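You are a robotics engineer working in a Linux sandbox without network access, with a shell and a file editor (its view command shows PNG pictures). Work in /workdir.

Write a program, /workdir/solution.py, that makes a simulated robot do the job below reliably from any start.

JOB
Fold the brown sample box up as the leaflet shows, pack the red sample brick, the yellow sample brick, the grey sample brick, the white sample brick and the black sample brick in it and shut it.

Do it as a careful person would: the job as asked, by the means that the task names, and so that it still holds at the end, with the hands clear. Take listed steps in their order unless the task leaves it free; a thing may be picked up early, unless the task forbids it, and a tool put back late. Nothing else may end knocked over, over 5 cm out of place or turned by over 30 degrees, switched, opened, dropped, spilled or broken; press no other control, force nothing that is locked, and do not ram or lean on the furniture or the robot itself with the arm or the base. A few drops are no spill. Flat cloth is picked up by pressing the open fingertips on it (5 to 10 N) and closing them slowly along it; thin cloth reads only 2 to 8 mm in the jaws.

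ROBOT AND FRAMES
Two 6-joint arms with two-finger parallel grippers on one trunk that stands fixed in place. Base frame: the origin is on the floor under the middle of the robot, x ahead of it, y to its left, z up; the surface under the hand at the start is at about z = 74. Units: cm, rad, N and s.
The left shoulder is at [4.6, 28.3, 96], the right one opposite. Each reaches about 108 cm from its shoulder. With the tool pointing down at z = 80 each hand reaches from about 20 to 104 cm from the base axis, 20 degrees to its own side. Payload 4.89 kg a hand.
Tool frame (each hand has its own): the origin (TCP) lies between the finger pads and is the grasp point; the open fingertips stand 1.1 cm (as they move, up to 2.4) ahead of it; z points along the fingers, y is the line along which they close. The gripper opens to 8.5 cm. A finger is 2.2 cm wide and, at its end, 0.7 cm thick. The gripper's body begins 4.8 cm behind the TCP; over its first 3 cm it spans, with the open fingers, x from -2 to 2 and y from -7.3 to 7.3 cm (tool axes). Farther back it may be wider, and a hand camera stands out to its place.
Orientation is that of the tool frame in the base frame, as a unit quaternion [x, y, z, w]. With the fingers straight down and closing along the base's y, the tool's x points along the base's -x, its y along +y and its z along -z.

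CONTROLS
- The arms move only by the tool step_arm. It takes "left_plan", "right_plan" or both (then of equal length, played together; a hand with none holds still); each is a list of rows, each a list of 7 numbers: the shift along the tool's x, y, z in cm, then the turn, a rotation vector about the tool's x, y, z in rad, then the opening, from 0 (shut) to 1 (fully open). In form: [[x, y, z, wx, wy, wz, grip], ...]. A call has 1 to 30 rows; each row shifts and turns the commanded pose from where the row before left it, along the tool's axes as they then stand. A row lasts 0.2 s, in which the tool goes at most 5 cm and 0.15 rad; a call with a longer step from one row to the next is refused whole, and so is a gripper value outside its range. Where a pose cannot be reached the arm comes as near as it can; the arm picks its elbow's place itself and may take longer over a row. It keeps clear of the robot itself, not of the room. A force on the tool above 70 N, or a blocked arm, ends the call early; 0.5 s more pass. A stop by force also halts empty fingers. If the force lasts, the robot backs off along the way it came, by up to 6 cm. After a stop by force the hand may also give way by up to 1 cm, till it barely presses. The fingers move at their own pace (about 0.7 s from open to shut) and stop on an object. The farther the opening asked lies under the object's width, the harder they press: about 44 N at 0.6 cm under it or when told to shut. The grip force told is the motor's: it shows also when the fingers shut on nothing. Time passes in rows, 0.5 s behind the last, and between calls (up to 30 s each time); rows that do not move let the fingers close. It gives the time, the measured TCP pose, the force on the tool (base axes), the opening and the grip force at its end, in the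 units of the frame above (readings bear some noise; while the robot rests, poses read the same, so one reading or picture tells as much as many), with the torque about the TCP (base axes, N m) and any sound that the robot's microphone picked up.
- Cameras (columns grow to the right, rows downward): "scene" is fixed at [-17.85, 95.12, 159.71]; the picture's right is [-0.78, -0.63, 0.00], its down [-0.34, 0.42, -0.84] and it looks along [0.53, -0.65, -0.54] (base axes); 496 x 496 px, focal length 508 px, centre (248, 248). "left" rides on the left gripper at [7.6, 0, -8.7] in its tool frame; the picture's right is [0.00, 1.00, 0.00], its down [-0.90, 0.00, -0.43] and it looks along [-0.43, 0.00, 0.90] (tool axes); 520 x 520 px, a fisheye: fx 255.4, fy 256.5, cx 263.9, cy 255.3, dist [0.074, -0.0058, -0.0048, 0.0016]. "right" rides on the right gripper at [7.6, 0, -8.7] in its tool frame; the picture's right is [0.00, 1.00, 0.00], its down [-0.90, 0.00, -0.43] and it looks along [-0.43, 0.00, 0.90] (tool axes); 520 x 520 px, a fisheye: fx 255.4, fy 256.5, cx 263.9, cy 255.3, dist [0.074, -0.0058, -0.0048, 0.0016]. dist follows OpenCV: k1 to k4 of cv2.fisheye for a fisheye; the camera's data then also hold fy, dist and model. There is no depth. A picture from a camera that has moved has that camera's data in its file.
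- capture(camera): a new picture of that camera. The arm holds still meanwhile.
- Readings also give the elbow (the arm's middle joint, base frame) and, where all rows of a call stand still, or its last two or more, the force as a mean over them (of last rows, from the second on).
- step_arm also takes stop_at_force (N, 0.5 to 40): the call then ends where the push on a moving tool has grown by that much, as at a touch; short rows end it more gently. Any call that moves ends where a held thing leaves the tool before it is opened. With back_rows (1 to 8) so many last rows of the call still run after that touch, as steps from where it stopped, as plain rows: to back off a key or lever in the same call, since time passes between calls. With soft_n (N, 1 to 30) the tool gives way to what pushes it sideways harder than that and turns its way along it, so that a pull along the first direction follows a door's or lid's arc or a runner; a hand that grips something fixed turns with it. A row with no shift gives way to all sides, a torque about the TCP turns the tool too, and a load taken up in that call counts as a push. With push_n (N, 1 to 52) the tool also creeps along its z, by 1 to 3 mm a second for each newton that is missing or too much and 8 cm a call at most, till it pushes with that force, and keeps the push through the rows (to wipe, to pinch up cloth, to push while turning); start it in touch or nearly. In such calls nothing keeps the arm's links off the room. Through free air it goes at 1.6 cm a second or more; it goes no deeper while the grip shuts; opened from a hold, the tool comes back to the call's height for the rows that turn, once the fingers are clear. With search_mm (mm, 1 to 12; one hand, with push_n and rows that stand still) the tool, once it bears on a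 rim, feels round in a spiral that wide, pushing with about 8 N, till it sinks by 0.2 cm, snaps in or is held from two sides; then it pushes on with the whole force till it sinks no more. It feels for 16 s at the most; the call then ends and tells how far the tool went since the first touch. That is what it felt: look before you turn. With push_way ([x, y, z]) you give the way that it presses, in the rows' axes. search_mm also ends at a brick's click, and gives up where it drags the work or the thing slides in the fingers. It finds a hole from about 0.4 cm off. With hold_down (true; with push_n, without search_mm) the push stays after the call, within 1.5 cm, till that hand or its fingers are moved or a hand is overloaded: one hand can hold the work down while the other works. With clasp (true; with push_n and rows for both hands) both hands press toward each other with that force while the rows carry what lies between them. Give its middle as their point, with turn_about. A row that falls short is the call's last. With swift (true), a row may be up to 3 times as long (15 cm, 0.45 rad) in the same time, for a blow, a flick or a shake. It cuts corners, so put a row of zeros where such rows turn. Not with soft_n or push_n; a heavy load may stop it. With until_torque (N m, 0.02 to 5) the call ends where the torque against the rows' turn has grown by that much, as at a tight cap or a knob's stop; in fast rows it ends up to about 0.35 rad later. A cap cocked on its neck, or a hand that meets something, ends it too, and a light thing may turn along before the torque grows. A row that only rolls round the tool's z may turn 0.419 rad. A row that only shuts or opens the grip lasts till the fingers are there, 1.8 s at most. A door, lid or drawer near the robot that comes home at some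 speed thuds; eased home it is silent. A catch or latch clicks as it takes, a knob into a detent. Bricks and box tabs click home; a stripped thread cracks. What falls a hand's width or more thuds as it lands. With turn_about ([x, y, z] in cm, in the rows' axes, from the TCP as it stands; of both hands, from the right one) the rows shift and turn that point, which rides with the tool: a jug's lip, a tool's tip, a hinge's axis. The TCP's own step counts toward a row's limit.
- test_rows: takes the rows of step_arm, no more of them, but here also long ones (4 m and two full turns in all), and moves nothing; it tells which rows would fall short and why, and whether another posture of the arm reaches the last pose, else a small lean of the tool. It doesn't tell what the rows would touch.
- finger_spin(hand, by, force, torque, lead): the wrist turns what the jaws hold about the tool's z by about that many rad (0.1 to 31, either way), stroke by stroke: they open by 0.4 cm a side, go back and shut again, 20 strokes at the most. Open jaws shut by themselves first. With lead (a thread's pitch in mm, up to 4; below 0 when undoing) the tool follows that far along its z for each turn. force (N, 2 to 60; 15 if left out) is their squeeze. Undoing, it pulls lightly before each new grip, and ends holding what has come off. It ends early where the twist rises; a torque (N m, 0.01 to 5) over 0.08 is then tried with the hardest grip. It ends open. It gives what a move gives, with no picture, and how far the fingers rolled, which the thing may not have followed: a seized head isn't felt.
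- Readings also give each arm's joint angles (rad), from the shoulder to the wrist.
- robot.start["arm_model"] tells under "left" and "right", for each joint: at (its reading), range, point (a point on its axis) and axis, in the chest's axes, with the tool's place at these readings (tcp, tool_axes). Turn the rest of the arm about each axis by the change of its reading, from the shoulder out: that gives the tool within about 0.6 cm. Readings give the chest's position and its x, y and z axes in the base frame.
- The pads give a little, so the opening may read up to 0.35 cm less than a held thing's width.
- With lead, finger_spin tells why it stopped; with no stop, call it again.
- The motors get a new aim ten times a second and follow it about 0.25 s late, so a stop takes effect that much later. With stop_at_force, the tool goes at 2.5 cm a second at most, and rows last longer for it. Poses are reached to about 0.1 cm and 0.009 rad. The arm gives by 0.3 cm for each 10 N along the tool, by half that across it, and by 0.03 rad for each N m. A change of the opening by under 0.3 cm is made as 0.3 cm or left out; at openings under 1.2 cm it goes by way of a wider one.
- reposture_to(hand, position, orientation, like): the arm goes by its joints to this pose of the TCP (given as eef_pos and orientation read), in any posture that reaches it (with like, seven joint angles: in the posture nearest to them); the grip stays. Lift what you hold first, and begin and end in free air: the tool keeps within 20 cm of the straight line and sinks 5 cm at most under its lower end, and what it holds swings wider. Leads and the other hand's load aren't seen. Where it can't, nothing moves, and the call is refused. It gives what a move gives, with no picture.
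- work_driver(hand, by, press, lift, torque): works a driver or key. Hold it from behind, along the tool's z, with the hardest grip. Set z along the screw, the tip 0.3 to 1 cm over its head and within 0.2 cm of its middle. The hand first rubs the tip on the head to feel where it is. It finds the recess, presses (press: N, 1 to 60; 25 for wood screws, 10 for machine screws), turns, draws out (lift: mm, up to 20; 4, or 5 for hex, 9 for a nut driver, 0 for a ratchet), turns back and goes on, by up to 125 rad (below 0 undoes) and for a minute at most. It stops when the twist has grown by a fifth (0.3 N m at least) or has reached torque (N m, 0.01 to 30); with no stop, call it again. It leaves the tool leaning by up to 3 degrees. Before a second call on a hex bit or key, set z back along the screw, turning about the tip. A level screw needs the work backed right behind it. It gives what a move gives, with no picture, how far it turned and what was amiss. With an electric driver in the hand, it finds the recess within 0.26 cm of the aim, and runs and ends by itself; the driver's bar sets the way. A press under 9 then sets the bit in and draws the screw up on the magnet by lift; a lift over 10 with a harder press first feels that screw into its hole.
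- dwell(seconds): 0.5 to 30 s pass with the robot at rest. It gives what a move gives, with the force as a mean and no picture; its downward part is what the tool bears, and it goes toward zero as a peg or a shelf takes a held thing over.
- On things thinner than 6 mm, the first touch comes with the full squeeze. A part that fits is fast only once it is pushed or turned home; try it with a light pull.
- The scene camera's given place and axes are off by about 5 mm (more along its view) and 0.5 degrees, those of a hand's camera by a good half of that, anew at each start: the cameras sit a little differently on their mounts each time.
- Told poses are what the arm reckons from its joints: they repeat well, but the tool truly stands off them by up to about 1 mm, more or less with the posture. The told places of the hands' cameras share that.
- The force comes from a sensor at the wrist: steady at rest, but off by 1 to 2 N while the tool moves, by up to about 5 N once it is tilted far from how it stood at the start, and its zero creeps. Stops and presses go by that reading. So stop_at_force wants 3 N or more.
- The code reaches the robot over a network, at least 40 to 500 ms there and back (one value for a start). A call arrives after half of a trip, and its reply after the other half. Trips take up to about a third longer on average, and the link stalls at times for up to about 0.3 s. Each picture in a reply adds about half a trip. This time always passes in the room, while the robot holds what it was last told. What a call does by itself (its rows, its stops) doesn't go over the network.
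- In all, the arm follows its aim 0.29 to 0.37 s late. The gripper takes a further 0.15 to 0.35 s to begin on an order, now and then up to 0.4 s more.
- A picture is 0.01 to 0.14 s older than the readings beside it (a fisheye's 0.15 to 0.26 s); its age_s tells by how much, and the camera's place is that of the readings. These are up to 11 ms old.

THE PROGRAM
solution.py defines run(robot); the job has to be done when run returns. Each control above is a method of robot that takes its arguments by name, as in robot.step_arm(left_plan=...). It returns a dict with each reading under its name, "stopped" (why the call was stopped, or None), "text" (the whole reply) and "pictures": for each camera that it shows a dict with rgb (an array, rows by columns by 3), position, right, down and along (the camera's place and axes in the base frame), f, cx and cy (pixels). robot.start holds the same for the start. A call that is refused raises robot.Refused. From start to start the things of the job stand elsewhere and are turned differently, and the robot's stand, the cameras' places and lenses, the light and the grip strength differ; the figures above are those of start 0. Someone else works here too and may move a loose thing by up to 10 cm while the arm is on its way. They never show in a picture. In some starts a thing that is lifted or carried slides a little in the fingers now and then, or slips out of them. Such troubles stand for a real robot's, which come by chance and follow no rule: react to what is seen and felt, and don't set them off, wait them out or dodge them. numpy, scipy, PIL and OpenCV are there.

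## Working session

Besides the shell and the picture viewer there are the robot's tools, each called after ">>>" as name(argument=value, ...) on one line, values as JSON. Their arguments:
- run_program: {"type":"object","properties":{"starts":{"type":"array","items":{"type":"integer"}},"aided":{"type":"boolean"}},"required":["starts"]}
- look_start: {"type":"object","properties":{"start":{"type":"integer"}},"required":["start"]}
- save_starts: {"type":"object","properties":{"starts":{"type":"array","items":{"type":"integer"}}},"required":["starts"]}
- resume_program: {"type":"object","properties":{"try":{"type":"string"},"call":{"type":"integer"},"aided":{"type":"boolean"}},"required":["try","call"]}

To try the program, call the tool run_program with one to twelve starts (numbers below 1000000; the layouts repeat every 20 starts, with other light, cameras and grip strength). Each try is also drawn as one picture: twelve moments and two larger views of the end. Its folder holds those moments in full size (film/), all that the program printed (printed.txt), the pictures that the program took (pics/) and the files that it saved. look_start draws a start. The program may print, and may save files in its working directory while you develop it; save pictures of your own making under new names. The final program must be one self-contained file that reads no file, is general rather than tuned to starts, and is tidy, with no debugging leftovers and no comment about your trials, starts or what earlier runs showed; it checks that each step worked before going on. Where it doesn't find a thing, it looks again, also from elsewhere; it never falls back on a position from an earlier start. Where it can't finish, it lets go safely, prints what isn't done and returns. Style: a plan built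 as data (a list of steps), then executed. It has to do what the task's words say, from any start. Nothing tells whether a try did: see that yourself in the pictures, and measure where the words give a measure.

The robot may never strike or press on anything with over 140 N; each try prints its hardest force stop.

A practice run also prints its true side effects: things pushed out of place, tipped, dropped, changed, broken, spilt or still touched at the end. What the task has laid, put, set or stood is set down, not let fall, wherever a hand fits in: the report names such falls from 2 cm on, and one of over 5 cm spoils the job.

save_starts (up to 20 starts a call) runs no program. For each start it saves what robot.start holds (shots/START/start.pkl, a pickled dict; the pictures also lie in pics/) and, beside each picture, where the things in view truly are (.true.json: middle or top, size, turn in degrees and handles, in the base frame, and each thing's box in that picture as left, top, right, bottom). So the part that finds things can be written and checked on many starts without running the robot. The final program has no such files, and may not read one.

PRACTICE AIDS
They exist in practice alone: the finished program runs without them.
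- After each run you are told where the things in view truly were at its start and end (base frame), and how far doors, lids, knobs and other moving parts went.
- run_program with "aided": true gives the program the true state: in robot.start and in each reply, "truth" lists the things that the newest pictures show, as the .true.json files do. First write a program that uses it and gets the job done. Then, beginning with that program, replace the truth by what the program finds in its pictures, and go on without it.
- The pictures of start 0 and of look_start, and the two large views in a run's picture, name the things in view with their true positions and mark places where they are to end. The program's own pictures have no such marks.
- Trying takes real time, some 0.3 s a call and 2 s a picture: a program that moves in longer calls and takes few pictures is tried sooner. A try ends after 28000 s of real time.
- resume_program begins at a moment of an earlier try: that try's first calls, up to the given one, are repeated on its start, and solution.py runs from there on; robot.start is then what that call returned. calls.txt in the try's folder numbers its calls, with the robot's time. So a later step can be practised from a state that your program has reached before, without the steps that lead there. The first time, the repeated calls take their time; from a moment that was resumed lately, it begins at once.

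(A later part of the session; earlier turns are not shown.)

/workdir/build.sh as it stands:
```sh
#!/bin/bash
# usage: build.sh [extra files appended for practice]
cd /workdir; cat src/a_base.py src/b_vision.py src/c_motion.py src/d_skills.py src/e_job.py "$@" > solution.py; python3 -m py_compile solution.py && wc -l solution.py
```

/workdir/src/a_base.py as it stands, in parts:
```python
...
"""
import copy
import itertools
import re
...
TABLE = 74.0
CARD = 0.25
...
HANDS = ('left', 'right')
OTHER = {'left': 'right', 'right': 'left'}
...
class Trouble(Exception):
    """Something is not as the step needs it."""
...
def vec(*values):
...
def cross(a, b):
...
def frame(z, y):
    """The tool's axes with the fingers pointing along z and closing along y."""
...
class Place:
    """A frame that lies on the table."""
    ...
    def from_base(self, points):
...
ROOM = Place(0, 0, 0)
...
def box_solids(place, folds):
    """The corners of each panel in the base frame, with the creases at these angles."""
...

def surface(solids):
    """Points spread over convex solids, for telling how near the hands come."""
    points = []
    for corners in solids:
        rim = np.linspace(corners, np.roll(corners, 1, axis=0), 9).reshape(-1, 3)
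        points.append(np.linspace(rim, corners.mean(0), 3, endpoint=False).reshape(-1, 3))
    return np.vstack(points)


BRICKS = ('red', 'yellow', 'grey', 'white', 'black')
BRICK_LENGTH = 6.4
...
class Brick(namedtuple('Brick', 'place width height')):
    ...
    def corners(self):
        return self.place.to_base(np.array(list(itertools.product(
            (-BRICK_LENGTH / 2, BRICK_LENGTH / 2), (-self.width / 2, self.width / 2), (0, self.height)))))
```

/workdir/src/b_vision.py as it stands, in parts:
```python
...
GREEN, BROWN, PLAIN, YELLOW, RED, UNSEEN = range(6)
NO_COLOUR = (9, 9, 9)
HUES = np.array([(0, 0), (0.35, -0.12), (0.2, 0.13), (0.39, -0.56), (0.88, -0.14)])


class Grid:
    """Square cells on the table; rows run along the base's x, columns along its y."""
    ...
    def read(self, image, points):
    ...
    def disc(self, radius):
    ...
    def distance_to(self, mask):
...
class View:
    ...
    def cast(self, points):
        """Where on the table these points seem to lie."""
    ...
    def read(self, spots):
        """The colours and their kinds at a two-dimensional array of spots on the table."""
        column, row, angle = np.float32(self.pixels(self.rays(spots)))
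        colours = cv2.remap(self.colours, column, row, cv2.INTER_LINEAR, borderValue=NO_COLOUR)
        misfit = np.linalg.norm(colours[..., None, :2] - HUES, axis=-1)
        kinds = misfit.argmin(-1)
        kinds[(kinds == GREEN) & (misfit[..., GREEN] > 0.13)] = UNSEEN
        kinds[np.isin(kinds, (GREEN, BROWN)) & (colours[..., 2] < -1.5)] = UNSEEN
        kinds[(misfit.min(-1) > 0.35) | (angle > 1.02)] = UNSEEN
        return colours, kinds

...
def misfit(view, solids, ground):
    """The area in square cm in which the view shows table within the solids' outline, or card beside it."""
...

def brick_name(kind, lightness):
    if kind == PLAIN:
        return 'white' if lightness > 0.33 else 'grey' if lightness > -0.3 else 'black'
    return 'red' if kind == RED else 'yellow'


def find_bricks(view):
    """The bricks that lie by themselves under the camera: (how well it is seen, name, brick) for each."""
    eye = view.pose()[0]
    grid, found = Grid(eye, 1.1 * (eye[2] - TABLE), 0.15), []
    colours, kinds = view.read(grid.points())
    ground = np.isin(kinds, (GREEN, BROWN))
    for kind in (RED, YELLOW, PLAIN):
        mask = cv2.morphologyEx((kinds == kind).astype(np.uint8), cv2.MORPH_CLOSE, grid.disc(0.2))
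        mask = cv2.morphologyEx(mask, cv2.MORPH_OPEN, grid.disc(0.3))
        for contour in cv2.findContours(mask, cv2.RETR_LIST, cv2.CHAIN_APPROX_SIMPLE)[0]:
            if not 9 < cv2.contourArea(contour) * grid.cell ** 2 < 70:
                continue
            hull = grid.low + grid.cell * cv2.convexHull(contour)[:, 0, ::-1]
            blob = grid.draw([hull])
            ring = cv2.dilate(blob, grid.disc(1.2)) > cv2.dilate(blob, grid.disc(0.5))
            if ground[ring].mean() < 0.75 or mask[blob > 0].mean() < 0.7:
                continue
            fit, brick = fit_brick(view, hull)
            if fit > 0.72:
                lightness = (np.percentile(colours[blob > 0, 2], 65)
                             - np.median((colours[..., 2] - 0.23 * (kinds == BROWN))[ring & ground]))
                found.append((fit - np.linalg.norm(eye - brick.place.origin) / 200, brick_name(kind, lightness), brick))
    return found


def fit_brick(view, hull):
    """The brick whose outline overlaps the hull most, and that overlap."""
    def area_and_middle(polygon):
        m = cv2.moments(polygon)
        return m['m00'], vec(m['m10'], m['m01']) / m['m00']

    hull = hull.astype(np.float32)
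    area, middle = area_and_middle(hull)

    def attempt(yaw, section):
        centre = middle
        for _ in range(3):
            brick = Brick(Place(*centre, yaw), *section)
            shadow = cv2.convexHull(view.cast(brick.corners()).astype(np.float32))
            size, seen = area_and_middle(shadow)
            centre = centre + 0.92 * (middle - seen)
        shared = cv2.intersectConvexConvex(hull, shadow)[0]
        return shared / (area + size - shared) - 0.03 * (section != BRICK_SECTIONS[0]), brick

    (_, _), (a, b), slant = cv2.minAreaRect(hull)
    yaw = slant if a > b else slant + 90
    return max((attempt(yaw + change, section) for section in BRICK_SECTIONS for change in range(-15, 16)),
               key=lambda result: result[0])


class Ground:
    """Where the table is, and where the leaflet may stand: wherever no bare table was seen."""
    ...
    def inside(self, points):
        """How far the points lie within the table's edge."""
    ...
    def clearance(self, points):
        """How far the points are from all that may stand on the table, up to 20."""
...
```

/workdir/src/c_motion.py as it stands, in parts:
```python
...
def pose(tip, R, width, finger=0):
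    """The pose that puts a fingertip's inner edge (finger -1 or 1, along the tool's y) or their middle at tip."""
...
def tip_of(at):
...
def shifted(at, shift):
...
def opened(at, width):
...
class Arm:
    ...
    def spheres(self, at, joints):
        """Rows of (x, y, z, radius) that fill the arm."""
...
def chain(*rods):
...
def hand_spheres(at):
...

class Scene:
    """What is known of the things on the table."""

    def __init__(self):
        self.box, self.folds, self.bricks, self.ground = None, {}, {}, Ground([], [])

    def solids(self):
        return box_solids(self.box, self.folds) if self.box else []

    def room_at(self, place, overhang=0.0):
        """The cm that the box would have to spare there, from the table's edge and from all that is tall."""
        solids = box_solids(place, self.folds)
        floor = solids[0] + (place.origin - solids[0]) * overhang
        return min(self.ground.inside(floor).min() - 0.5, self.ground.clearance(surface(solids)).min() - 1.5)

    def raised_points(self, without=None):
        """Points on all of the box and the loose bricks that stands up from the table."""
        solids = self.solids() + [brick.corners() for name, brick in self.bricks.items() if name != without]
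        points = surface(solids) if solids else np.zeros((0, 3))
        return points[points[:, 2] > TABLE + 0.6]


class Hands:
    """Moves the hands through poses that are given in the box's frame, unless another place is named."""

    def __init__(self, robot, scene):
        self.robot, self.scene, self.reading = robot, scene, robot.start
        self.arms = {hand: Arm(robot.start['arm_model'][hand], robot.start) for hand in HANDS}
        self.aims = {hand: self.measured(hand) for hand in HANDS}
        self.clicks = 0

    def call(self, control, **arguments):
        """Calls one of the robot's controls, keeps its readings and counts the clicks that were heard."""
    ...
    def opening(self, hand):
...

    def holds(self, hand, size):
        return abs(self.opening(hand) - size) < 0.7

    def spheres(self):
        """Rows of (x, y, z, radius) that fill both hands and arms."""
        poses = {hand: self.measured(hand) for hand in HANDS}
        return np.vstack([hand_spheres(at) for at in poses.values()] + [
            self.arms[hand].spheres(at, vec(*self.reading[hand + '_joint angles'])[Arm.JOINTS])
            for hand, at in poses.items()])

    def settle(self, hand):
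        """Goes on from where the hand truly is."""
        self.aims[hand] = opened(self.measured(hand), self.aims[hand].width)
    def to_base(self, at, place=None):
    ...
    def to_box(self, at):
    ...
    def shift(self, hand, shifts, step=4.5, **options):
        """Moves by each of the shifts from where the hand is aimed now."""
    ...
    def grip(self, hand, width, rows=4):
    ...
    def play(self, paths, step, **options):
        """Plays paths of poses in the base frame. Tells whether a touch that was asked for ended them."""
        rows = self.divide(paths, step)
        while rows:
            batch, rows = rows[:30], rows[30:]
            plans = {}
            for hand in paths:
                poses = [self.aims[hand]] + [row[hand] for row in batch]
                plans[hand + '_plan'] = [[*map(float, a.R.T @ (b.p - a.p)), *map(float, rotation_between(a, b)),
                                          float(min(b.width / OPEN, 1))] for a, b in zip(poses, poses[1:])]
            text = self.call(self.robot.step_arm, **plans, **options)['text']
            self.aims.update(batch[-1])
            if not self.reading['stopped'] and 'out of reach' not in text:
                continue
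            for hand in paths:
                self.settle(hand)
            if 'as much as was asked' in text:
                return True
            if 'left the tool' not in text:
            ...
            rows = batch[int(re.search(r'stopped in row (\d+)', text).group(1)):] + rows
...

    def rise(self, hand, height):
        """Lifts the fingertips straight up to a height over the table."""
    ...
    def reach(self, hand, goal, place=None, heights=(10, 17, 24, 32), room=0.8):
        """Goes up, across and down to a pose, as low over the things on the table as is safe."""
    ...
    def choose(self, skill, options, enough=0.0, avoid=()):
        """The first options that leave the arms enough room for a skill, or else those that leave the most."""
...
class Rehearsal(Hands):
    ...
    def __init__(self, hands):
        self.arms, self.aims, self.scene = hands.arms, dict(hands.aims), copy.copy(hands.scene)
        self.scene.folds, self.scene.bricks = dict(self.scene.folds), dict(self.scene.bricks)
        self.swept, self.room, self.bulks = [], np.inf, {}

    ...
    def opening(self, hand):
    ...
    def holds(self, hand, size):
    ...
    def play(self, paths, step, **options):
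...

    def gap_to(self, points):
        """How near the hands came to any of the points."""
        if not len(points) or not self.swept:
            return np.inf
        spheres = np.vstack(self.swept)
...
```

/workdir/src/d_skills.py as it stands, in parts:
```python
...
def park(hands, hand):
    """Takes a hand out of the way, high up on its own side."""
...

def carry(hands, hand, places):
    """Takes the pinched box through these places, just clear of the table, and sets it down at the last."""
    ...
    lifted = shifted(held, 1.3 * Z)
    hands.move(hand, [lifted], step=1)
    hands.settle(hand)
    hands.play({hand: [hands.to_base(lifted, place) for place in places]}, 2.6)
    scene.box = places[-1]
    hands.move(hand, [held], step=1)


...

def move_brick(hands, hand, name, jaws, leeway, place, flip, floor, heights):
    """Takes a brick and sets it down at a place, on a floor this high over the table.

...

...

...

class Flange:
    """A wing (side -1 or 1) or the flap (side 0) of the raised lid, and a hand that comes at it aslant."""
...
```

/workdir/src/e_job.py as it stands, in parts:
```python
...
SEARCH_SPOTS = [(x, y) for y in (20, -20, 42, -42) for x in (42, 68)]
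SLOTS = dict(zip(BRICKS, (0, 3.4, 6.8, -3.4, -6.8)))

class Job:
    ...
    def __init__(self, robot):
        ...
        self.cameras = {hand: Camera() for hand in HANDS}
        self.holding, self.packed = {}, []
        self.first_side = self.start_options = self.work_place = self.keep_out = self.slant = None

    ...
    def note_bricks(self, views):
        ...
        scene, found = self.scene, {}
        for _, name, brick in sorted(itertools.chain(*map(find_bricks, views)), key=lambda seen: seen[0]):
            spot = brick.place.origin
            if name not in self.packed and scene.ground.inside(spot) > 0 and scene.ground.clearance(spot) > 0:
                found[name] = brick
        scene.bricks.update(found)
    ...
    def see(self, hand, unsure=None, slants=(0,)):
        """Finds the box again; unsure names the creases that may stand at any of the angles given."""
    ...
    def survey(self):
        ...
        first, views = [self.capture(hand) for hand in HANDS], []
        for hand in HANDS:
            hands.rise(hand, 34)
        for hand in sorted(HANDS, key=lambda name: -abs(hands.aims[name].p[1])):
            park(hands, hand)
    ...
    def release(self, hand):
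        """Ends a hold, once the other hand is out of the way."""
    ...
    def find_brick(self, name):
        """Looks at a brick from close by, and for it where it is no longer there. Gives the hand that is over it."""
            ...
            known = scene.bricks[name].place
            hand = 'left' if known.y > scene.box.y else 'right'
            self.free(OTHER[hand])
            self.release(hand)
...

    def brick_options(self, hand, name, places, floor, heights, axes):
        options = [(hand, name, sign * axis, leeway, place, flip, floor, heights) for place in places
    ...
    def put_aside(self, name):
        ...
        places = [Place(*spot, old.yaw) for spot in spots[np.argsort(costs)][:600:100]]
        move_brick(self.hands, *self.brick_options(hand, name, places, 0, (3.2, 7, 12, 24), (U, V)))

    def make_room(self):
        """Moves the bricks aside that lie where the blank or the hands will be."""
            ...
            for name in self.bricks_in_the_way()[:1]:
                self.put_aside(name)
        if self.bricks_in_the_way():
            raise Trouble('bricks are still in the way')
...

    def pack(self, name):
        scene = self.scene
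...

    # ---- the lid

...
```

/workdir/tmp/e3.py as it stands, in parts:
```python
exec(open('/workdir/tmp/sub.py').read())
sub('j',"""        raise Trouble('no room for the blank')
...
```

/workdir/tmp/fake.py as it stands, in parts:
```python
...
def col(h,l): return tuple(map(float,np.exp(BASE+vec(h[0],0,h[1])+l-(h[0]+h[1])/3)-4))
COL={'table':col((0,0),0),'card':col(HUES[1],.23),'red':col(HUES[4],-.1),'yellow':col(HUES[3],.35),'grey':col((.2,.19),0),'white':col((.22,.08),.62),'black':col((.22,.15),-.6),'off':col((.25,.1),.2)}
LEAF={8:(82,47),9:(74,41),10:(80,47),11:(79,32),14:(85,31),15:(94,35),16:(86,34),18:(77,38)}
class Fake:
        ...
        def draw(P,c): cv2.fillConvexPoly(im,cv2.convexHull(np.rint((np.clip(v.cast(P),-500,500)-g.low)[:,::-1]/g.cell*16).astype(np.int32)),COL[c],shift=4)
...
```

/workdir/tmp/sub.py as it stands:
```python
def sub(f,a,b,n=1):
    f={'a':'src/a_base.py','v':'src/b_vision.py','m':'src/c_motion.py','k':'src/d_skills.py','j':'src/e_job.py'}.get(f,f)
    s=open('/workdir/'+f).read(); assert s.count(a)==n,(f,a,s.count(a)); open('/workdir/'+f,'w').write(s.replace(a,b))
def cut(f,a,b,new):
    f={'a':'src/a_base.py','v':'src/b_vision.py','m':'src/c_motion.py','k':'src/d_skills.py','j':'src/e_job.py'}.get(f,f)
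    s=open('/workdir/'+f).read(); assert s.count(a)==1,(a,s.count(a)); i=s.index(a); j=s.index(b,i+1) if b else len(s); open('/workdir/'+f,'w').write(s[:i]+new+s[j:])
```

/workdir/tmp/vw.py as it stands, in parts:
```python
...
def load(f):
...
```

```bash
cd /workdir; cp -r src tmp/src_046; grep -h "carry:" runs/046_start{0,1,2}/log.txt | cut -c1-150 | head -30
cat > tmp/e1.py <<'E'
exec(open('/workdir/tmp/sub.py').read())
# ---- base
sub('a','''def surface(solids):
    """Points spread over convex solids, for telling how near the hands come."""
    points = []
    for corners in solids:
        rim = np.linspace(corners, np.roll(corners, 1, axis=0), 9).reshape(-1, 3)
        points.append(np.linspace(rim, corners.mean(0), 3, endpoint=False).reshape(-1, 3))
''','''def surface(solids, density=1):
    """Points spread over convex solids, for telling how near the hands come."""
    points = [np.zeros((0, 3))]
    for corners in solids:
        rim = np.linspace(corners, np.roll(corners, 1, axis=0), 9 * density).reshape(-1, 3)
        points.append(np.linspace(rim, corners.mean(0), 3 * density, endpoint=False).reshape(-1, 3))
''')
sub('a','''        return self.place.to_base(np.array(list(itertools.product(
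            (-BRICK_LENGTH / 2, BRICK_LENGTH / 2), (-self.width / 2, self.width / 2), (0, self.height)))))
''','''        signs = np.array([(u, v, z) for z in (0, 1) for u, v in ((-1, -1), (1, -1), (1, 1), (-1, 1))])
        return self.place.to_base(signs * (BRICK_LENGTH / 2, self.width / 2, self.height))
''')
# ---- vision
sub('v','''HUES = np.array([(0, 0), (0.35, -0.12), (0.2, 0.13), (0.39, -0.56), (0.88, -0.14)])
''','''HUES = np.array([(0, 0), (0.35, -0.12), (0.53, -0.38), (0.2, 0.13), (0.39, -0.56), (0.88, -0.14)])
HUE_KINDS = np.array([GREEN, BROWN, BROWN, PLAIN, YELLOW, RED])
BRICK_KINDS = dict(zip(BRICKS, (RED, YELLOW, PLAIN, PLAIN, PLAIN)))
''')
sub('v','''        kinds = misfit.argmin(-1)
''','''        kinds = HUE_KINDS[misfit.argmin(-1)]
        overexposed = (colours + self.camera.table) @ np.float32([2 / 3, -1 / 3, 1]) > np.log(250)
        kinds[overexposed & (kinds == BROWN) & (colours[..., 1] < -0.21)] = YELLOW
''')
cut('v','def find_bricks(view):','def fit_brick','''def find_bricks(view, scene):
    """The loose bricks under the camera, on the table or in the tray: (how well it is seen, name, brick) for each."""
    eye = view.pose()[0]
    grid, found = Grid(eye, 1.1 * (eye[2] - TABLE), 0.15), []
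    colours, kinds = view.read(grid.points())
    ground, box = np.isin(kinds, (GREEN, BROWN)), grid.draw([view.cast(corners) for corners in scene.solids()]) > 0
    for kind in (RED, YELLOW, PLAIN):
        names = [name for name in BRICKS if BRICK_KINDS[name] == kind]
        loose = [name for name in names if name not in scene.packed]
        packed = grid.draw([view.cast(scene.packed_corners(name)) for name in names if name not in loose])
        mask = ((kinds == kind) > cv2.dilate(packed, grid.disc(0.3))).astype(np.uint8)
        mask = cv2.morphologyEx(cv2.morphologyEx(mask, cv2.MORPH_CLOSE, grid.disc(0.2)), cv2.MORPH_OPEN, grid.disc(0.3))
        for contour in cv2.findContours(mask, cv2.RETR_LIST, cv2.CHAIN_APPROX_SIMPLE)[0]:
            if not loose or not 9 < cv2.contourArea(contour) * grid.cell ** 2 < 70:
                continue
            hull = grid.low + grid.cell * cv2.convexHull(contour)[:, 0, ::-1]
            blob = grid.draw([hull])
            ring = cv2.dilate(blob, grid.disc(1.2)) > cv2.dilate(blob, grid.disc(0.5))
            if (ground | box)[ring].mean() < 0.75 or mask[blob > 0].mean() < 0.7:
                continue
            fit, brick = fit_brick(view, hull)
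            if kind == PLAIN and not scene.in_tray(brick):
                lightness = (np.percentile(colours[blob > 0, 2], 65)
                             - np.median((colours[..., 2] - 0.23 * (kinds == BROWN))[ring & ground]))
                name = 'white' if lightness > 0.33 else 'grey' if lightness > -0.3 else 'black'
            else:
                name = loose[0]
            if name in loose and fit > (0.6 if scene.in_tray(brick) else 0.72):
                found.append((fit - np.linalg.norm(eye - brick.place.origin) / 200, name, brick))
    return found


''')
cut('v','def brick_name','def find_bricks','')
# ---- motion
cut('m','class Scene:','class Hands:','''def gap(spheres, points):
    """How near the spheres come to any of the points."""
    return np.min(cKDTree(points).query(spheres[:, :3])[0] - spheres[:, 3]) if len(points) else np.inf


class Scene:
    """What is known of the things on the table. Packed bricks are placed in the box's frame."""

    def __init__(self):
        self.box, self.folds, self.bricks, self.packed, self.ground = None, {}, {}, {}, Ground([], [])

    def solids(self):
        return box_solids(self.box, self.folds) if self.box else []

    def packed_corners(self, name):
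        return self.box.to_base(ROOM.from_base(self.packed[name].corners()) + CARD * Z)

    def in_tray(self, brick):
        return 'back wall' in self.folds and np.all(np.abs(self.box.from_base(brick.place.origin)[:2]) < (9.7, 7.5))

    def side_of(self, brick):
        return 1 if self.box.from_base(brick.place.origin)[0] > 0 else -1

    def room_at(self, place, overhang=0.0):
        """The cm that the box would have to spare there, from the table's edge and from all that is tall."""
        solids = box_solids(place, self.folds)
        floor = solids[0] + (place.origin - solids[0]) * overhang
        return min(self.ground.inside(floor).min() - 0.5, self.ground.clearance(surface(solids)).min() - 1.5)

    def raised_points(self, without=None, density=1):
        """Points on all of the box and the bricks that stands up from the table."""
        loose = [brick.corners() for name, brick in self.bricks.items() if name != without]
        points = surface(self.solids() + loose + [self.packed_corners(name) for name in self.packed], density)
        return points[points[:, 2] > TABLE + 0.6]


''')
sub('m','''        self.clicks = 0

    def call''','''        self.clicks, self.load = 0, None

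    def call''')
sub('m','''    def holds(self, hand, size):
        return abs(self.opening(hand) - size) < 0.7
''','''    def holds(self, hand, size):
        return abs(self.opening(hand) - size) < 0.7

    @contextlib.contextmanager
    def carrying(self, hand, name):
        """Meanwhile a move ends as soon as the thing that is held leaves the jaws."""
        self.load = hand, name, max(self.opening(hand) / 2, self.opening(hand) - 0.7)
        try:
            yield
        finally:
            self.load = None
''')
sub('m','''            self.aims.update(batch[-1])
''','''            self.aims.update(batch[-1])
            if self.load and self.opening(self.load[0]) < self.load[2]:
                self.settle(self.load[0])
                raise Trouble(f'the {self.load[1]} slipped out')
''')
sub('m','''        self.scene.folds, self.scene.bricks = dict(self.scene.folds), dict(self.scene.bricks)
''','''        self.scene.folds, self.scene.bricks = dict(self.scene.folds), dict(self.scene.bricks)
''')
cut('m','    def gap_to(self, points):',None,'''    def gap_to(self, points):
        """How near the hands came to any of the points."""
        return gap(np.vstack(self.swept), points) if self.swept else np.inf
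''')
sub('a','import copy\n','import contextlib\nimport copy\n')
# ---- skills
sub('k','''    hands.move(hand, [lifted], step=1)
    hands.settle(hand)
    hands.play({hand: [hands.to_base(lifted, place) for place in places]}, 2.6)
    scene.box = places[-1]
    hands.move(hand, [held], step=1)
''','''    try:
        with hands.carrying(hand, 'box'):
            hands.move(hand, [lifted], step=1)
            hands.settle(hand)
            hands.play({hand: [hands.to_base(lifted, place) for place in places]}, 2.6)
    finally:
        scene.box = place_under(hands.aims[hand], held)
    hands.move(hand, [held], step=1)
''')
sub('k','''def carry(hands''','''def place_under(at, grasp):
    """Where a thing lies that is held, in its own frame, at the grasp, when the hand is at a pose."""
    axes = at.R @ grasp.R.T
    return Place(*(at.p - axes @ grasp.p)[:2], np.degrees(np.arctan2(axes[1, 0], axes[0, 0])))


def carry(hands''')
cut('k','def move_brick(','class Flange','''def grasps(scene, name, jaws):
    """The best poses, in a brick's frame, in which the open fingers fit round it to close along the way jaws."""
    brick = scene.bricks[name]
    span = abs(jaws @ vec(BRICK_LENGTH, brick.width, 0))
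    others = brick.place.from_base(scene.raised_points(without=name, density=3))
    for height, aside, leeway in itertools.product((0.45, 1.3, 2.5), (0, 0.7, -0.7), (2.1, 1.3)):
        shut = [pose(aside * cross(Z, jaws) + height * Z, frame(-Z, sign * jaws), span) for sign in (1, -1)]
        if gap(np.vstack([hand_spheres(opened(at, span + more)) for at in shut for more in (0, leeway)]), others) > 0.25:
            return [opened(at, span + leeway) for at in shut]
    return []


def move_brick(hands, hand, name, grasp, place, side=0):
    """Takes a brick and sets it down at a place: on the table, or in the tray, coming in over the wall on that side."""
    scene, brick = hands.scene, hands.scene.bricks[name]
    span = abs(grasp.R[:, 1] @ vec(BRICK_LENGTH, brick.width, 0))
    park(hands, OTHER[hand])
    hands.reach(hand, shifted(grasp, (brick.height + 0.6) * Z), brick.place, room=0.1)
    if hands.move(hand, [grasp], place=brick.place, stop_at_force=8):
        raise Trouble(f'the fingers landed on something at the {name} brick')
    hands.grip(hand, span - 1.2)
    if not hands.holds(hand, span):
        raise Trouble(f'the fingers missed the {name} brick')

    tips = tip_of(opened(grasp, span))[2]
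    heights = tips + vec(*[2.8] * (span == BRICK_LENGTH and not scene.in_tray(brick)), 6, 10, 17, 24)
    goal = shifted(hands.to_box(hands.to_base(opened(grasp, span - 1.2), place)), abs(side) * CARD * Z)
    del scene.bricks[name]
    try:
        with hands.carrying(hand, f'{name} brick'):
            if side:
                hands.reach(hand, shifted(goal, vec(15 * side - goal.p[0], 0, 5.8)), heights=heights)
                hands.move(hand, [shifted(goal, vec(0.7 * side, 0, z)) for z in (5.8, 2.6)], step=3)
                if hands.move(hand, [shifted(goal, vec(0.7 * side, 0, 0.4))], stop_at_force=5):
                    hands.shift(hand, [0.4 * Z])
                hands.shift(hand, [-0.7 * side * U])
            else:
                hands.reach(hand, shifted(goal, 2.6 * Z), heights=heights)
            hands.move(hand, [shifted(goal, (0.3 - tips) * Z)], stop_at_force=5)
    finally:
        scene.bricks[name] = brick._replace(place=place_under(hands.aims[hand], grasp))
    hands.grip(hand, span + 1, 3)
    hands.rise(hand, 8)


''')
# ---- job
sub('j','''SLOTS = dict(zip(BRICKS, (0, 3.4, 6.8, -3.4, -6.8)))''','''SLOTS = [Place(u, 0.3, 90) for u in (-6.4, -3.2, 0, 3.2, 6.4)]''')
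sub('j','''        self.holding, self.packed = {}, []
''','''        self.holding = {}
''')
sub('j','''        for _, name, brick in sorted(itertools.chain(*map(find_bricks, views)), key=lambda seen: seen[0]):
            spot = brick.place.origin
            if name not in self.packed and scene.ground.inside(spot) > 0 and scene.ground.clearance(spot) > 0:
''','''        for _, name, brick in sorted((seen for view in views for seen in find_bricks(view, scene)), key=lambda s: s[0]):
            if scene.ground.inside(brick.place.origin) > 0 and scene.ground.clearance(brick.place.origin) > 0:
''')
sub('j','''            hand = 'left' if known.y > scene.box.y else 'right'
''','''            hand = 'left' if known.y > 0 else 'right'
''')
cut('j','    def brick_options(','    def make_room','''    def plan_move(self, hand, name, places, axes, side=0):
        """The arguments of move_brick to one of the places, with that hand if it can."""
        fitting = [grasp for jaws in axes for grasp in grasps(self.scene, name, jaws)]
        options = [(mover, name, grasp, Place(place.x, place.y, place.yaw + spin), side)
                   for mover in (hand, OTHER[hand]) for place in places for grasp in fitting for spin in (0, 180)]
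        return self.hands.choose(move_brick, options, enough=3, avoid=self.scene.raised_points(without=name))

    def put_aside(self, name, keep_out, wish=None):
        """Moves a brick to a free spot, as near to the place wished for, or else to its own, as may be."""
        scene, grid, hand = self.scene, self.scene.ground.grid, self.find_brick(name)
        points, old = grid.points(), scene.bricks[name].place
        free, wish = (keep_out > 6) & (scene.ground.to_edge > 7), wish or old
        for other, brick in scene.bricks.items():
            if other != name:
                free &= np.linalg.norm(points - brick.place.origin[:2], axis=-1) > 10.5
        spots = points[free & (points[..., 0] > 32) & (np.linalg.norm(points, axis=-1) < 85)]
        spots = spots[scene.ground.clearance(np.insert(spots, 2, TABLE, axis=1)) > 10]
        costs = np.linalg.norm(spots - wish.origin[:2], axis=-1)
        costs += 30 * ((spots[:, 1] > scene.box.y) != (old.y > scene.box.y))
        places = [Place(*spot, wish.yaw) for spot in spots[np.argsort(costs)][:600:100]]
        for hand in HANDS:
            self.release(hand)
        move_brick(self.hands, *self.plan_move(hand, name, places, (U, V)))

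''')
sub('j','''        for hand in HANDS:
            self.release(hand)
        move_brick(self''','''        move_brick(self''')
sub('j','''                self.put_aside(name)
        if self.bricks''','''                self.put_aside(name, self.keep_out)
        if self.bricks''')
cut('j','    def pack(self, name):','    # ---- the lid','''    def see_tray(self):
        self.release('left')
        hand = min(HANDS, key=lambda name: np.linalg.norm(self.hands.aims[name].p - self.scene.box.origin))
        self.free(OTHER[hand])
        return self.see(hand)

    def plan_packing(self, name):
        """The slot for a brick and the move there. The row grows outward, so that no brick passes over another."""
        scene, hand = self.scene, self.find_brick(name)
        if scene.in_tray(scene.bricks[name]):
            raise Trouble(f'the {name} brick has fallen into the tray')
        side = scene.side_of(scene.bricks[name])
        free = [slot for slot in SLOTS[::-side] if all(brick.place is not slot for brick in scene.packed.values())]
        slot = free[sum(scene.side_of(brick) == side for brick in scene.bricks.values()) - 1]
        place = Place(*scene.box.to_base(vec(slot.x, slot.y, 0))[:2], scene.box.yaw + slot.yaw)
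        return slot, self.plan_move(hand, name, [place], (U,), side)

    def pack(self, last):
        """Packs the bricks up to this one. One that can't go straight to its slot is first laid beside the box."""
        scene, grid = self.scene, self.scene.ground.grid
        self.see_tray()
        for name in BRICKS[:BRICKS.index(last) + 1]:
            if name not in scene.packed:
                try:
                    slot, move = self.plan_packing(name)
                except Trouble:
                    self.put_aside(name, grid.distance_to(grid.draw(scene.solids())),
                                   Place(scene.box.x, scene.box.y, scene.box.yaw + 90))
                    slot, move = self.plan_packing(name)
                move_brick(self.hands, *move)
                scene.packed[name] = scene.bricks.pop(name)._replace(place=slot)

    def check_packed(self, _):
        scene, view = self.scene, self.see_tray()
        for name in list(scene.packed):
            top = scene.packed_corners(name)[4:]
            points = np.linspace(*np.linspace(top[[0, 3]], top[[1, 2]], 11)[1:-1].swapaxes(0, 1), 11)[[3, 7]]
            kinds = view.read(view.cast(points.reshape(-1, 3))[None])[1]
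            if np.isin(kinds, (BRICK_KINDS[name], UNSEEN)).mean() < 0.7:
                scene.bricks[name] = scene.packed.pop(name)._replace(place=Place(*top.mean(0)[:2], scene.box.yaw + 90))
                raise Trouble(f'the {name} brick is not in its place')

''')
sub('j','tries=3','tries=6')
E
python3 tmp/e1.py && ./build.sh; sed -i "s/col(HUES\[1\],.23)/col(HUES[1],.23)/; s/col(HUES\[4\],-.1)/col(HUES[5],-.1)/; s/'yellow':col(HUES\[3\]/'yellow':col(HUES[4]/" tmp/fake.py; OMP_NUM_THREADS=1 python3 tmp/fake.py 7
```

```text
[145 282s] bring_to_work_place>move_blank>carry:920  r:[9.61 2.   1.99] F[-0. -0. -0.] w0.28 r2 
[146 285s] bring_to_work_place>move_blank>carry:922  r:[13.39 -6.66  2.16] F[-0.  0.  0.] w0.28 r6 
[147 286s] bring_to_work_place>move_blank>carry:924  r:[9.53 1.99 0.89] F[-0.  0. -0.] w0.28 r2 
[500 977s] fold_wing>place_for_wing>carry:920  l:[-0.1  -7.16  2.44] F[-0.  1. -4.] w0.93 r2 
[501 981s] fold_wing>place_for_wing>carry:922  l:[-9.15  3.95  2.5 ] F[ 1.  1. -3.] w0.93 r14 
[502 982s] fold_wing>place_for_wing>carry:924  l:[-0.25 -6.97  1.26] F[-1. -0. -2.] w0.93 r2 
[528 1043s] fold_wing>place_for_wing>carry:920  l:[-0.19 -6.96  1.52] F[-0.  0. -3.] w0.93 r2 
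[529 1047s] fold_wing>place_for_wing>carry:922  l:[11.29  5.25  2.17] F[-1. -1. -4.] w0.93 r12 
[530 1048s] fold_wing>place_for_wing>carry:924  l:[-0.05 -6.96  0.91] F[-1.  0. -3.] w0.93 r2 
[178 312s] bring_to_work_place>move_blank>carry:920  r:[9.79 2.07 2.08] F[ 0. -0. -1.] w0.29 r2 
[179 318s] bring_to_work_place>move_blank>carry:922  r:[-6.98 -4.87  2.04] F[ 0. -0. -1.] w0.29 r28 
[180 319s] bring_to_work_place>move_blank>carry:924  r:[9.8  2.01 0.8 ] F[-0. -0. -0.] w0.29 r2 
[481 864s] fold_wing>place_for_wing>carry:920  l:[-0.09 -7.15  2.46] F[ 0. -0. -4.] w0.92 r2 
[482 867s] fold_wing>place_for_wing>carry:922  l:[-5.25  4.13  2.52] F[-0. -1. -4.] w0.97 r14 
[483 868s] fold_wing>place_for_wing>carry:924  l:[-0.11 -7.11  1.21] F[ 1.  0. -3.] w0.92 r2 
[509 925s] fold_wing>place_for_wing>carry:920  l:[-0.14 -7.11  1.72] F[ 0.  0. -5.] w0.97 r2 
[510 928s] fold_wing>place_for_wing>carry:922  l:[11.37  5.32  2.35] F[ 0.  0. -4.] w0.92 r12 
[511 929s] fold_wing>place_for_wing>carry:924  l:[ 0.03 -7.03  1.08] F[ 1. -0. -4.] w0.92 r2 
[130 251s] bring_to_work_place>move_blank>carry:920  r:[9.65 2.   2.07] F[-1.  0. -0.] w0.28 r2 
[131 254s] bring_to_work_place>move_blank>carry:922  r:[ 11.21 -16.03   1.99] F[-1.  1.  0.] w0.28 r8 
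[132 255s] bring_to_work_place>move_blank>carry:924  r:[9.65 2.13 0.71] F[-0.  0.  1.] w0.28 r2 
[421 839s] fold_wing>place_for_wing>carry:920  l:[ 0.09 -6.98  2.32] F[ 1. -0. -5.] w0.93 r2 
[422 843s] fold_wing>place_for_wing>carry:922  l:[-5.44  3.61  2.42] F[ 1.  0. -4.] w0.95 r14 
[423 844s] fold_wing>place_for_wing>carry:924  l:[ 0.07 -6.98  1.15] F[ 0.  1. -3.] w0.93 r2 
[450 905s] fold_wing>place_for_wing>carry:920  l:[ 0.12 -7.15  1.57] F[-0. -0. -4.] w0.95 r2 
[451 908s] fold_wing>place_for_wing>carry:922  l:[5.5  4.76 2.22] F[-1.  1. -4.] w0.93 r6 
[452 909s] fold_wing>place_for_wing>carry:924  l:[ 0.09 -7.18  0.97] F[ 0.  0. -3.] w0.93 r2 
1788 solution.py
find the blank and the bricks 91s cpu 4.6
7 FAIL fold one side wall up TypeError("can't multiply sequence by non-int of type 'numpy.bool'")
    [('fold_first_side', 1585), ('make_room', 1573), ('put_aside', 1567), ('plan_move', 1552), ('choose', 802), ('rehearse', 793), ('move_brick', 1155)]
```

```bash
cd /workdir; cat > tmp/e1.py <<'E'
exec(open('/workdir/tmp/sub.py').read())
sub('k','''    heights = tips + vec(*[2.8] * (span == BRICK_LENGTH and not scene.in_tray(brick)), 6, 10, 17, 24)
''','''    heights = tips + vec(6 if span < BRICK_LENGTH or scene.in_tray(brick) else 2.8, 6, 10, 17, 24)
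''')
E
python3 tmp/e1.py && ./build.sh; (OMP_NUM_THREADS=1 timeout 550 python3 tmp/fake.py 7 0 1 2 3 4 5 6 8 9 & OMP_NUM_THREADS=1 timeout 550 python3 tmp/fake.py 10 11 12 13 14 15 16 17 18 19; wait)
```

```text
1788 solution.py
10 ok (1, 'left', 0, 0, 1) (51,2,-90) (55,0,-180) (47,-11,-150) aside 4/0 leaf 7.0 sim 1046s calls 531 pics 59 cpu 21
11 ok (1, 'left', 0, 0, -1) (51,-6,-90) (55,0,-180) (47,-11,-150) aside 3/0 leaf 4.8 sim 1046s calls 532 pics 59 cpu 25
12 ok (-1, 'right', 0, 0, 1) (51,-2,-90) (55,0,-180) (47,-11,-150) aside 0/0 leaf 4.9 sim 945s calls 471 pics 55 cpu 22
13 ok (1, 'left', 0, 0, 1) (51,2,-90) (55,0,180) (47,-11,-150) aside 2/0 leaf 7.2 sim 989s calls 501 pics 57 cpu 21
14 ok (-1, 'left', 0, 0, 1) (55,-22,-90) (55,0,-180) (47,-11,-150) aside 2/0 leaf 10.9 sim 985s calls 498 pics 57 cpu 23
15 ok (1, 'right', 0, 0, 1) (51,-6,-90) (55,0,-180) (47,-11,-150) aside 5/0 leaf 6.6 sim 1067s calls 541 pics 60 cpu 23
16 ok (1, 'left', 0, 0, 1) (51,-6,-90) (55,0,-180) (47,-11,-150) aside 2/0 leaf 7.2 sim 996s calls 500 pics 57 cpu 22
17 ok (-1, 'left', 0, 40, 1) (51,-2,-90) (55,0,-180) (47,-11,-150) aside 3/0 leaf 9.2 sim 1032s calls 522 pics 58 cpu 28
18 ok (-1, 'left', 0, 0, 1) (51,-2,-90) (55,0,180) (47,-11,-150) aside 3/0 leaf 3.8 sim 1053s calls 525 pics 58 cpu 25
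19 ok (1, 'left', 0, 0, 1) (51,2,-90) (55,0,180) (47,-11,-150) aside 3/0 leaf 8.5 sim 1011s calls 514 pics 58 cpu 22
7 ok (-1, 'right', 0, 40, 1) (51,-30,-114) (51,-6,-180) (47,-11,-150) aside 3/0 leaf 2.6 sim 1033s calls 521 pics 58 cpu 35
0 ok (1, 'left', 0, 40, 1) (51,-2,-90) (55,0,-180) (47,-11,-150) aside 2/0 leaf 4.5 sim 981s calls 500 pics 57 cpu 21
1 ok (1, 'right', 0, 0, 1) (51,2,-90) (55,0,-180) (47,-11,-150) aside 4/0 leaf 4.9 sim 1060s calls 533 pics 60 cpu 26
2 ok (1, 'left', 0, 0, -1) (51,2,-90) (55,0,-180) (53,-11,-150) aside 1/0 leaf 4.1 sim 969s calls 486 pics 56 cpu 21
3 ok (1, 'left', 0, 0, -1) (51,-10,-90) (55,0,-180) (47,-11,-150) aside 3/0 leaf 4.5 sim 1004s calls 512 pics 58 cpu 22
4 ok (1, 'left', 0, 0, -1) (51,2,-90) (55,0,-180) (47,-11,-150) aside 2/0 leaf 7.9 sim 997s calls 504 pics 57 cpu 24
5 ok (1, 'left', 0, 0, 1) (51,-2,-90) (55,0,180) (47,-11,-150) aside 3/0 leaf 3.8 sim 1042s calls 518 pics 58 cpu 23
6 ok (1, 'left', 0, 0, 1) (51,2,-90) (55,0,180) (47,-11,-150) aside 2/0 leaf 11.8 sim 1005s calls 502 pics 57 cpu 22
8 ok (1, 'left', 0, 0, 1) (51,-2,-90) (55,0,-180) (47,-11,-150) aside 3/0 leaf 8.9 sim 1006s calls 514 pics 58 cpu 22
9 ok (1, 'left', 0, 0, -1) (51,-6,-90) (55,0,-180) (47,-11,-150) aside 2/0 leaf 5.2 sim 988s calls 498 pics 57 cpu 23
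```

```bash
cd /workdir; awk '/===== fold the flap/,0' runs/046_start4/log.txt | cut -c1-210 | grep -v "hover\|reach\|park" | head -70; awk '/===== shut the lid/,0' runs/046_start2/log.txt | cut -c1-210 | grep "shut_lid>shut_lid"
```

```text
[488 930s] ===== fold the flap in
[492 941s] fold_flap>bend_flange:1147  r:[ 0.09 24.57 11.15] F[ 3. -2. -1.] w0.30 r5 
[493 945s] fold_flap>bend_flange:1148  r:[ 0.04 21.18 11.16] F[-6. -6. -3.] w0.30 r16 
[494 947s] fold_flap>bend_flange:1149  r:[ 0.07 22.35 11.94] F[-2. -3. -3.] w0.30 r7 
[495 952s] fold_flap>bend_flange:1150  r:[ 3.18 26.86 16.04] F[ 1. -1. -1.] w3.00 r13 
[499 957s] capture right 51 see>look>capture:1302
[499 957s]   FIT (47.36,-11.11,-147.2) moved([ 0.14 -0.14],-1.0) err([ 0.21 -0.15],-0.8,t1) agree 105 Bw=32 Fl=58 Fw=89 Iw=95 LBe=93 LFe=93 Ls=91 Lw=90 RBe=93 RFe=93 Rs=90 Rw=91 Wt=84 | TRUE Fw=90 Iw=91 LBe=94 
[499 957s]   MISFIT 0.0
[499 957s] ===== shut the lid
[503 965s] shut_lid>release>let_go:900  l:[ 0.15 -7.44  0.05] F[-1. -1.  7.] w3.38 r3 
[504 967s] release>let_go>rise:725  l:[ 0.15 -7.37  9.01] F[ 0.  0. -0.] w3.23 r3 
[508 972s] capture right 52 see>look>capture:1302
[508 972s]   FIT (47.30,-11.09,-147.4) moved([ 0.04 -0.05],-0.2) err([ 0.17 -0.1 ],-0.6,t0) agree 112 Bw=30 Fl=61 Fw=89 Iw=95 LBe=93 LFe=93 Ls=92 Lw=90 RBe=93 RFe=93 Rs=91 Rw=90 Wt=84 | TRUE Fw=89 Iw=90 LBe=94 
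[508 972s]   MISFIT 0.0
[515 985s] shut_lid>shut_lid:1206  l:[-0.05 -7.98  3.09] F[ 1. -2. -0.] w0.00 r1 
[518 994s] shut_lid>shut_lid:1209  r:[-0.03  9.46  7.12] F[ 4. -1.  0.] w6.54 r20 
[519 996s] shut_lid>shut_lid:1211  r:[-0.03  5.28  7.01] F[4. 2. 1.] w6.65 r5 
[520 997s] shut_lid>shut_lid:1213  r:[-0.03  5.1   5.75] F[1. 2. 2.] w6.54 r3 
[521 1002s] shut_lid>shut_lid:1214  l:[-0.06 -5.78  6.62] F[ 1. -5.  1.] w0.00 r17 
[522 1003s] shut_lid>shut_lid>move_both:659  l:[-0.07 -5.9   5.95] F[ 1. -4.  1.] w0.00 r2 r:[-0.02  4.92  5.4 ] F[ 2.  1. -0.] w6.54 r2 
[523 1004s] shut_lid>shut_lid>move_both:659  l:[-0.1  -6.17  5.88] F[ 1. -4. -1.] w0.00 r2 r:[-0.04  4.8   5.36] F[2. 2. 4.] w6.57 r2 
[524 1005s] shut_lid>shut_lid:1218  l:[-0.02 -9.97  6.57] F[ 1. -1. -0.] w0.00 r3 
[525 1008s] shut_lid>shut_lid:1219  r:[-0.16  4.69  5.14] F[-1.  2. 10.] w7.11 r4 
[526 1011s] shut_lid>shut_lid>wait:680  seconds=3 
[527 1013s] shut_lid>shut_lid:1221  r:[-0.01  5.1   7.09] F[0. 0. 0.] w6.54 r9 stopped in row 5 (right hand): the held thing left the tool; the commanded pose is now the measured one
[528 1014s] shut_lid>shut_lid:1221  r:[ 0.04  5.3  12.59] F[ 0.  0. -0.] w6.54 r4 
[532 1024s] check_shut>wait:680  seconds=3 
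[536 1029s] capture right 53 see>look>capture:1302
[536 1029s]   FIT (47.51,-11.15,-147.7) moved([-0.15  0.17],-0.3) err([ 0.38 -0.18],-0.3,t0) agree 140 Bw=88 Fl=88 Fw=89 Iw=95 LBe=93 LFe=93 Ls=92 Lw=91 Lid=78 RBe=93 RFe=93 Rs=91 Rw=90 Wt=84 | TRUE Fw=89 Iw=90
[536 1029s]   MISFIT 0.0
[536 1029s] PRINT Could not shut the lid: the lid stands at 78 degrees.
[543 1040s] capture right 54 see>look>capture:1302
[543 1040s]   FIT (47.40,-11.17,-147.7) moved([ 0.11 -0.04],0.0) err([ 0.26 -0.13],-0.3,t0) agree 160 Bw=88 Fl=88 Fw=89 Iw=95 LBe=93 LFe=93 Ls=92 Lw=93 Lid=78 RBe=93 RFe=93 Rs=91 Rw=93 Wt=84 | TRUE Fw=89 Iw=90 
[543 1040s]   MISFIT 0.0
[549 1053s] shut_lid>shut_lid:1206  l:[ 0.01 -7.97  3.05] F[ 1. -2. -1.] w0.00 r1 
[552 1061s] shut_lid>shut_lid:1209  r:[-0.06  9.58  7.07] F[ 4. -1.  1.] w6.54 r13 
[553 1062s] shut_lid>shut_lid:1211  r:[-0.07  5.4   6.87] F[3. 1. 0.] w6.54 r5 
[554 1064s] shut_lid>shut_lid:1213  r:[-0.06  5.24  5.61] F[2. 0. 1.] w6.54 r3 
[555 1068s] shut_lid>shut_lid:1214  l:[ 0.04 -5.72  6.59] F[ 1. -5.  1.] w0.00 r17 
[556 1069s] shut_lid>shut_lid>move_both:659  l:[ 0.02 -5.87  5.88] F[ 1. -4.  1.] w0.00 r2 r:[-0.08  5.08  5.3 ] F[ 2.  3. -1.] w6.61 r2 
[557 1070s] shut_lid>shut_lid>move_both:659  l:[ 0.   -6.12  5.81] F[ 1. -4. -1.] w0.00 r2 r:[-0.09  4.91  5.21] F[2. 4. 3.] w6.65 r2 
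[558 1072s] shut_lid>shut_lid:1218  l:[ 0.04 -9.99  6.55] F[ 1. -1. -0.] w0.00 r3 
[559 1074s] shut_lid>shut_lid:1219  r:[-0.08  4.7   4.48] F[0. 2. 2.] w6.54 r4 
[560 1077s] shut_lid>shut_lid>wait:680  seconds=3 
[561 1080s] shut_lid>shut_lid:1221  r:[-0.02  5.33 12.55] F[ 0.  0. -0.] w6.54 r9 
[565 1090s] check_shut>wait:680  seconds=3 
[569 1094s] capture right 55 see>look>capture:1302
[569 1094s]   FIT (47.69,-11.42,-147.5) moved([-0.11  0.37],0.2) err([ 0.37 -0.14],-0.5,t0) agree 144 Bw=89 Fl=88 Fw=89 Iw=95 LBe=93 LFe=93 Ls=93 Lw=91 Lid=92 RBe=93 RFe=93 Rs=90 Rw=90 Wt=84 | TRUE Fw=89 Iw=90 
[569 1094s]   MISFIT 0.0
[569 1094s] ===== take the hands away
[572 1100s] PRINT The box is folded, packed and shut.
[572 1100s] PRINT 572 calls, 1100 s, real 2167 s; Bw=87 Fw=89 Iw=90 LBe=89 LFe=90 Lw=88 Ls=90 Lid=91 Fl=88 RBe=89 RFe=90 Rw=89 Rs=89 Wt=89
[500 1019s] shut_lid>shut_lid>reach:737  l:[  0.08 -10.01  12.06] F[-2. -1. -2.] w0.00 r13 
[501 1020s] shut_lid>shut_lid>reach:739  l:[-0.02 -9.91  2.97] F[-2. -1. -2.] w0.00 r3 
[502 1022s] shut_lid>shut_lid:1206  l:[ 0.03 -8.01  2.94] F[-2. -1. -2.] w0.00 r1 
[503 1024s] shut_lid>shut_lid>reach:737  r:[ 0.01 30.05 22.05] F[ 0. -1. -0.] w6.47 r9 
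[504 1026s] shut_lid>shut_lid>reach:739  r:[-0.05 30.06  3.85] F[ 1. -1.  0.] w6.47 r5 
[505 1032s] shut_lid>shut_lid:1209  r:[-0.05  9.4   7.07] F[1. 0. 0.] w6.53 r20 
[506 1034s] shut_lid>shut_lid:1211  r:[-0.04  5.29  6.96] F[2. 2. 1.] w6.60 r5 
[507 1036s] shut_lid>shut_lid:1213  r:[-0.01  5.08  5.64] F[0. 1. 2.] w6.53 r3 
[508 1040s] shut_lid>shut_lid:1214  l:[ 0.03 -5.83  6.51] F[-2. -5. -1.] w0.00 r17 
[509 1041s] shut_lid>shut_lid>move_both:659  l:[ 0.   -5.87  5.91] F[-2. -5. -1.] w0.00 r2 r:[0.03 4.91 5.3 ] F[-0.  1. -1.] w6.53 r2 
[510 1043s] shut_lid>shut_lid>move_both:659  l:[ 0.03 -6.09  5.71] F[-3. -5. -4.] w0.00 r2 r:[-0.05  4.75  5.26] F[2. 2. 4.] w6.60 r2 
[511 1044s] shut_lid>shut_lid:1218  l:[ 0.   -9.97  6.47] F[-2. -1. -3.] w0.00 r3 
[512 1046s] shut_lid>shut_lid:1219  r:[-0.03  4.55  4.55] F[0. 0. 3.] w6.53 r4 
[513 1050s] shut_lid>shut_lid>wait:680  seconds=3 
[514 1052s] shut_lid>shut_lid:1221  r:[ 0.04  5.16 12.56] F[-0. -0. -0.] w6.47 r9 
```

```bash
cd /workdir; grep -h ">pinch:" runs/04[0-6]*/log.txt | grep -v stop_at | awk '{print $3, $(NF-1)}' | sed 's/:[0-9]*//' | sort | uniq -c; grep -h "press_floor:" runs/046*/log.txt | grep push_n | cut -c1-170 | head -8
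```

```text
      1 hold_front>pinch_front>pinch w0.91
      2 hold_front>pinch_front>pinch w0.92
      3 hold_front>pinch_front>pinch w0.93
      2 hold_front>pinch_front>pinch w0.94
      1 hold_front>pinch_front>pinch w0.95
      1 hold_front>pinch_front>pinch w0.97
      1 hold_side>pinch_side>pinch 70
      6 hold_side>pinch_side>pinch w0.27
      8 hold_side>pinch_side>pinch w0.28
     12 hold_side>pinch_side>pinch w0.29
      3 move_blank>pinch_side>pinch w0.27
      4 move_blank>pinch_side>pinch w0.28
      7 move_blank>pinch_side>pinch w0.29
      1 move_blank>pinch_side>pinch w0.30
[104 183s] fold_first_side>press_floor:872  l:[-2.98  0.08  0.6 ] F[ 1. -7. 22.] w0.00 r6 push_n=22 
[161 311s] fold_second_side>press_floor:872  r:[3.02 0.07 0.58] F[ 2. -5. 21.] w0.00 r6 push_n=22 
[142 237s] fold_first_side>press_floor:872  r:[-3.   -0.02  0.6 ] F[-2.  4. 21.] w0.00 r6 push_n=22 
[195 347s] fold_second_side>press_floor:872  r:[2.97 0.02 0.58] F[ 1. -6. 24.] w0.00 r6 push_n=22 
[136 239s] fold_first_side>press_floor:872  l:[-2.98 -0.07  0.62] F[ 5. -6. 22.] w0.00 r6 push_n=22 
[192 364s] fold_second_side>press_floor:872  r:[ 3.08 -0.02  0.61] F[ 1. -5. 21.] w0.00 r6 push_n=22 
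[119 196s] fold_first_side>press_floor:872  l:[ 2.99 -0.06  0.52] F[-6.  5. 24.] w0.00 r6 push_n=22 
[171 304s] fold_second_side>press_floor:872  l:[-3.01  0.01  0.57] F[-3. -6. 21.] w0.00 r6 push_n=22 
```

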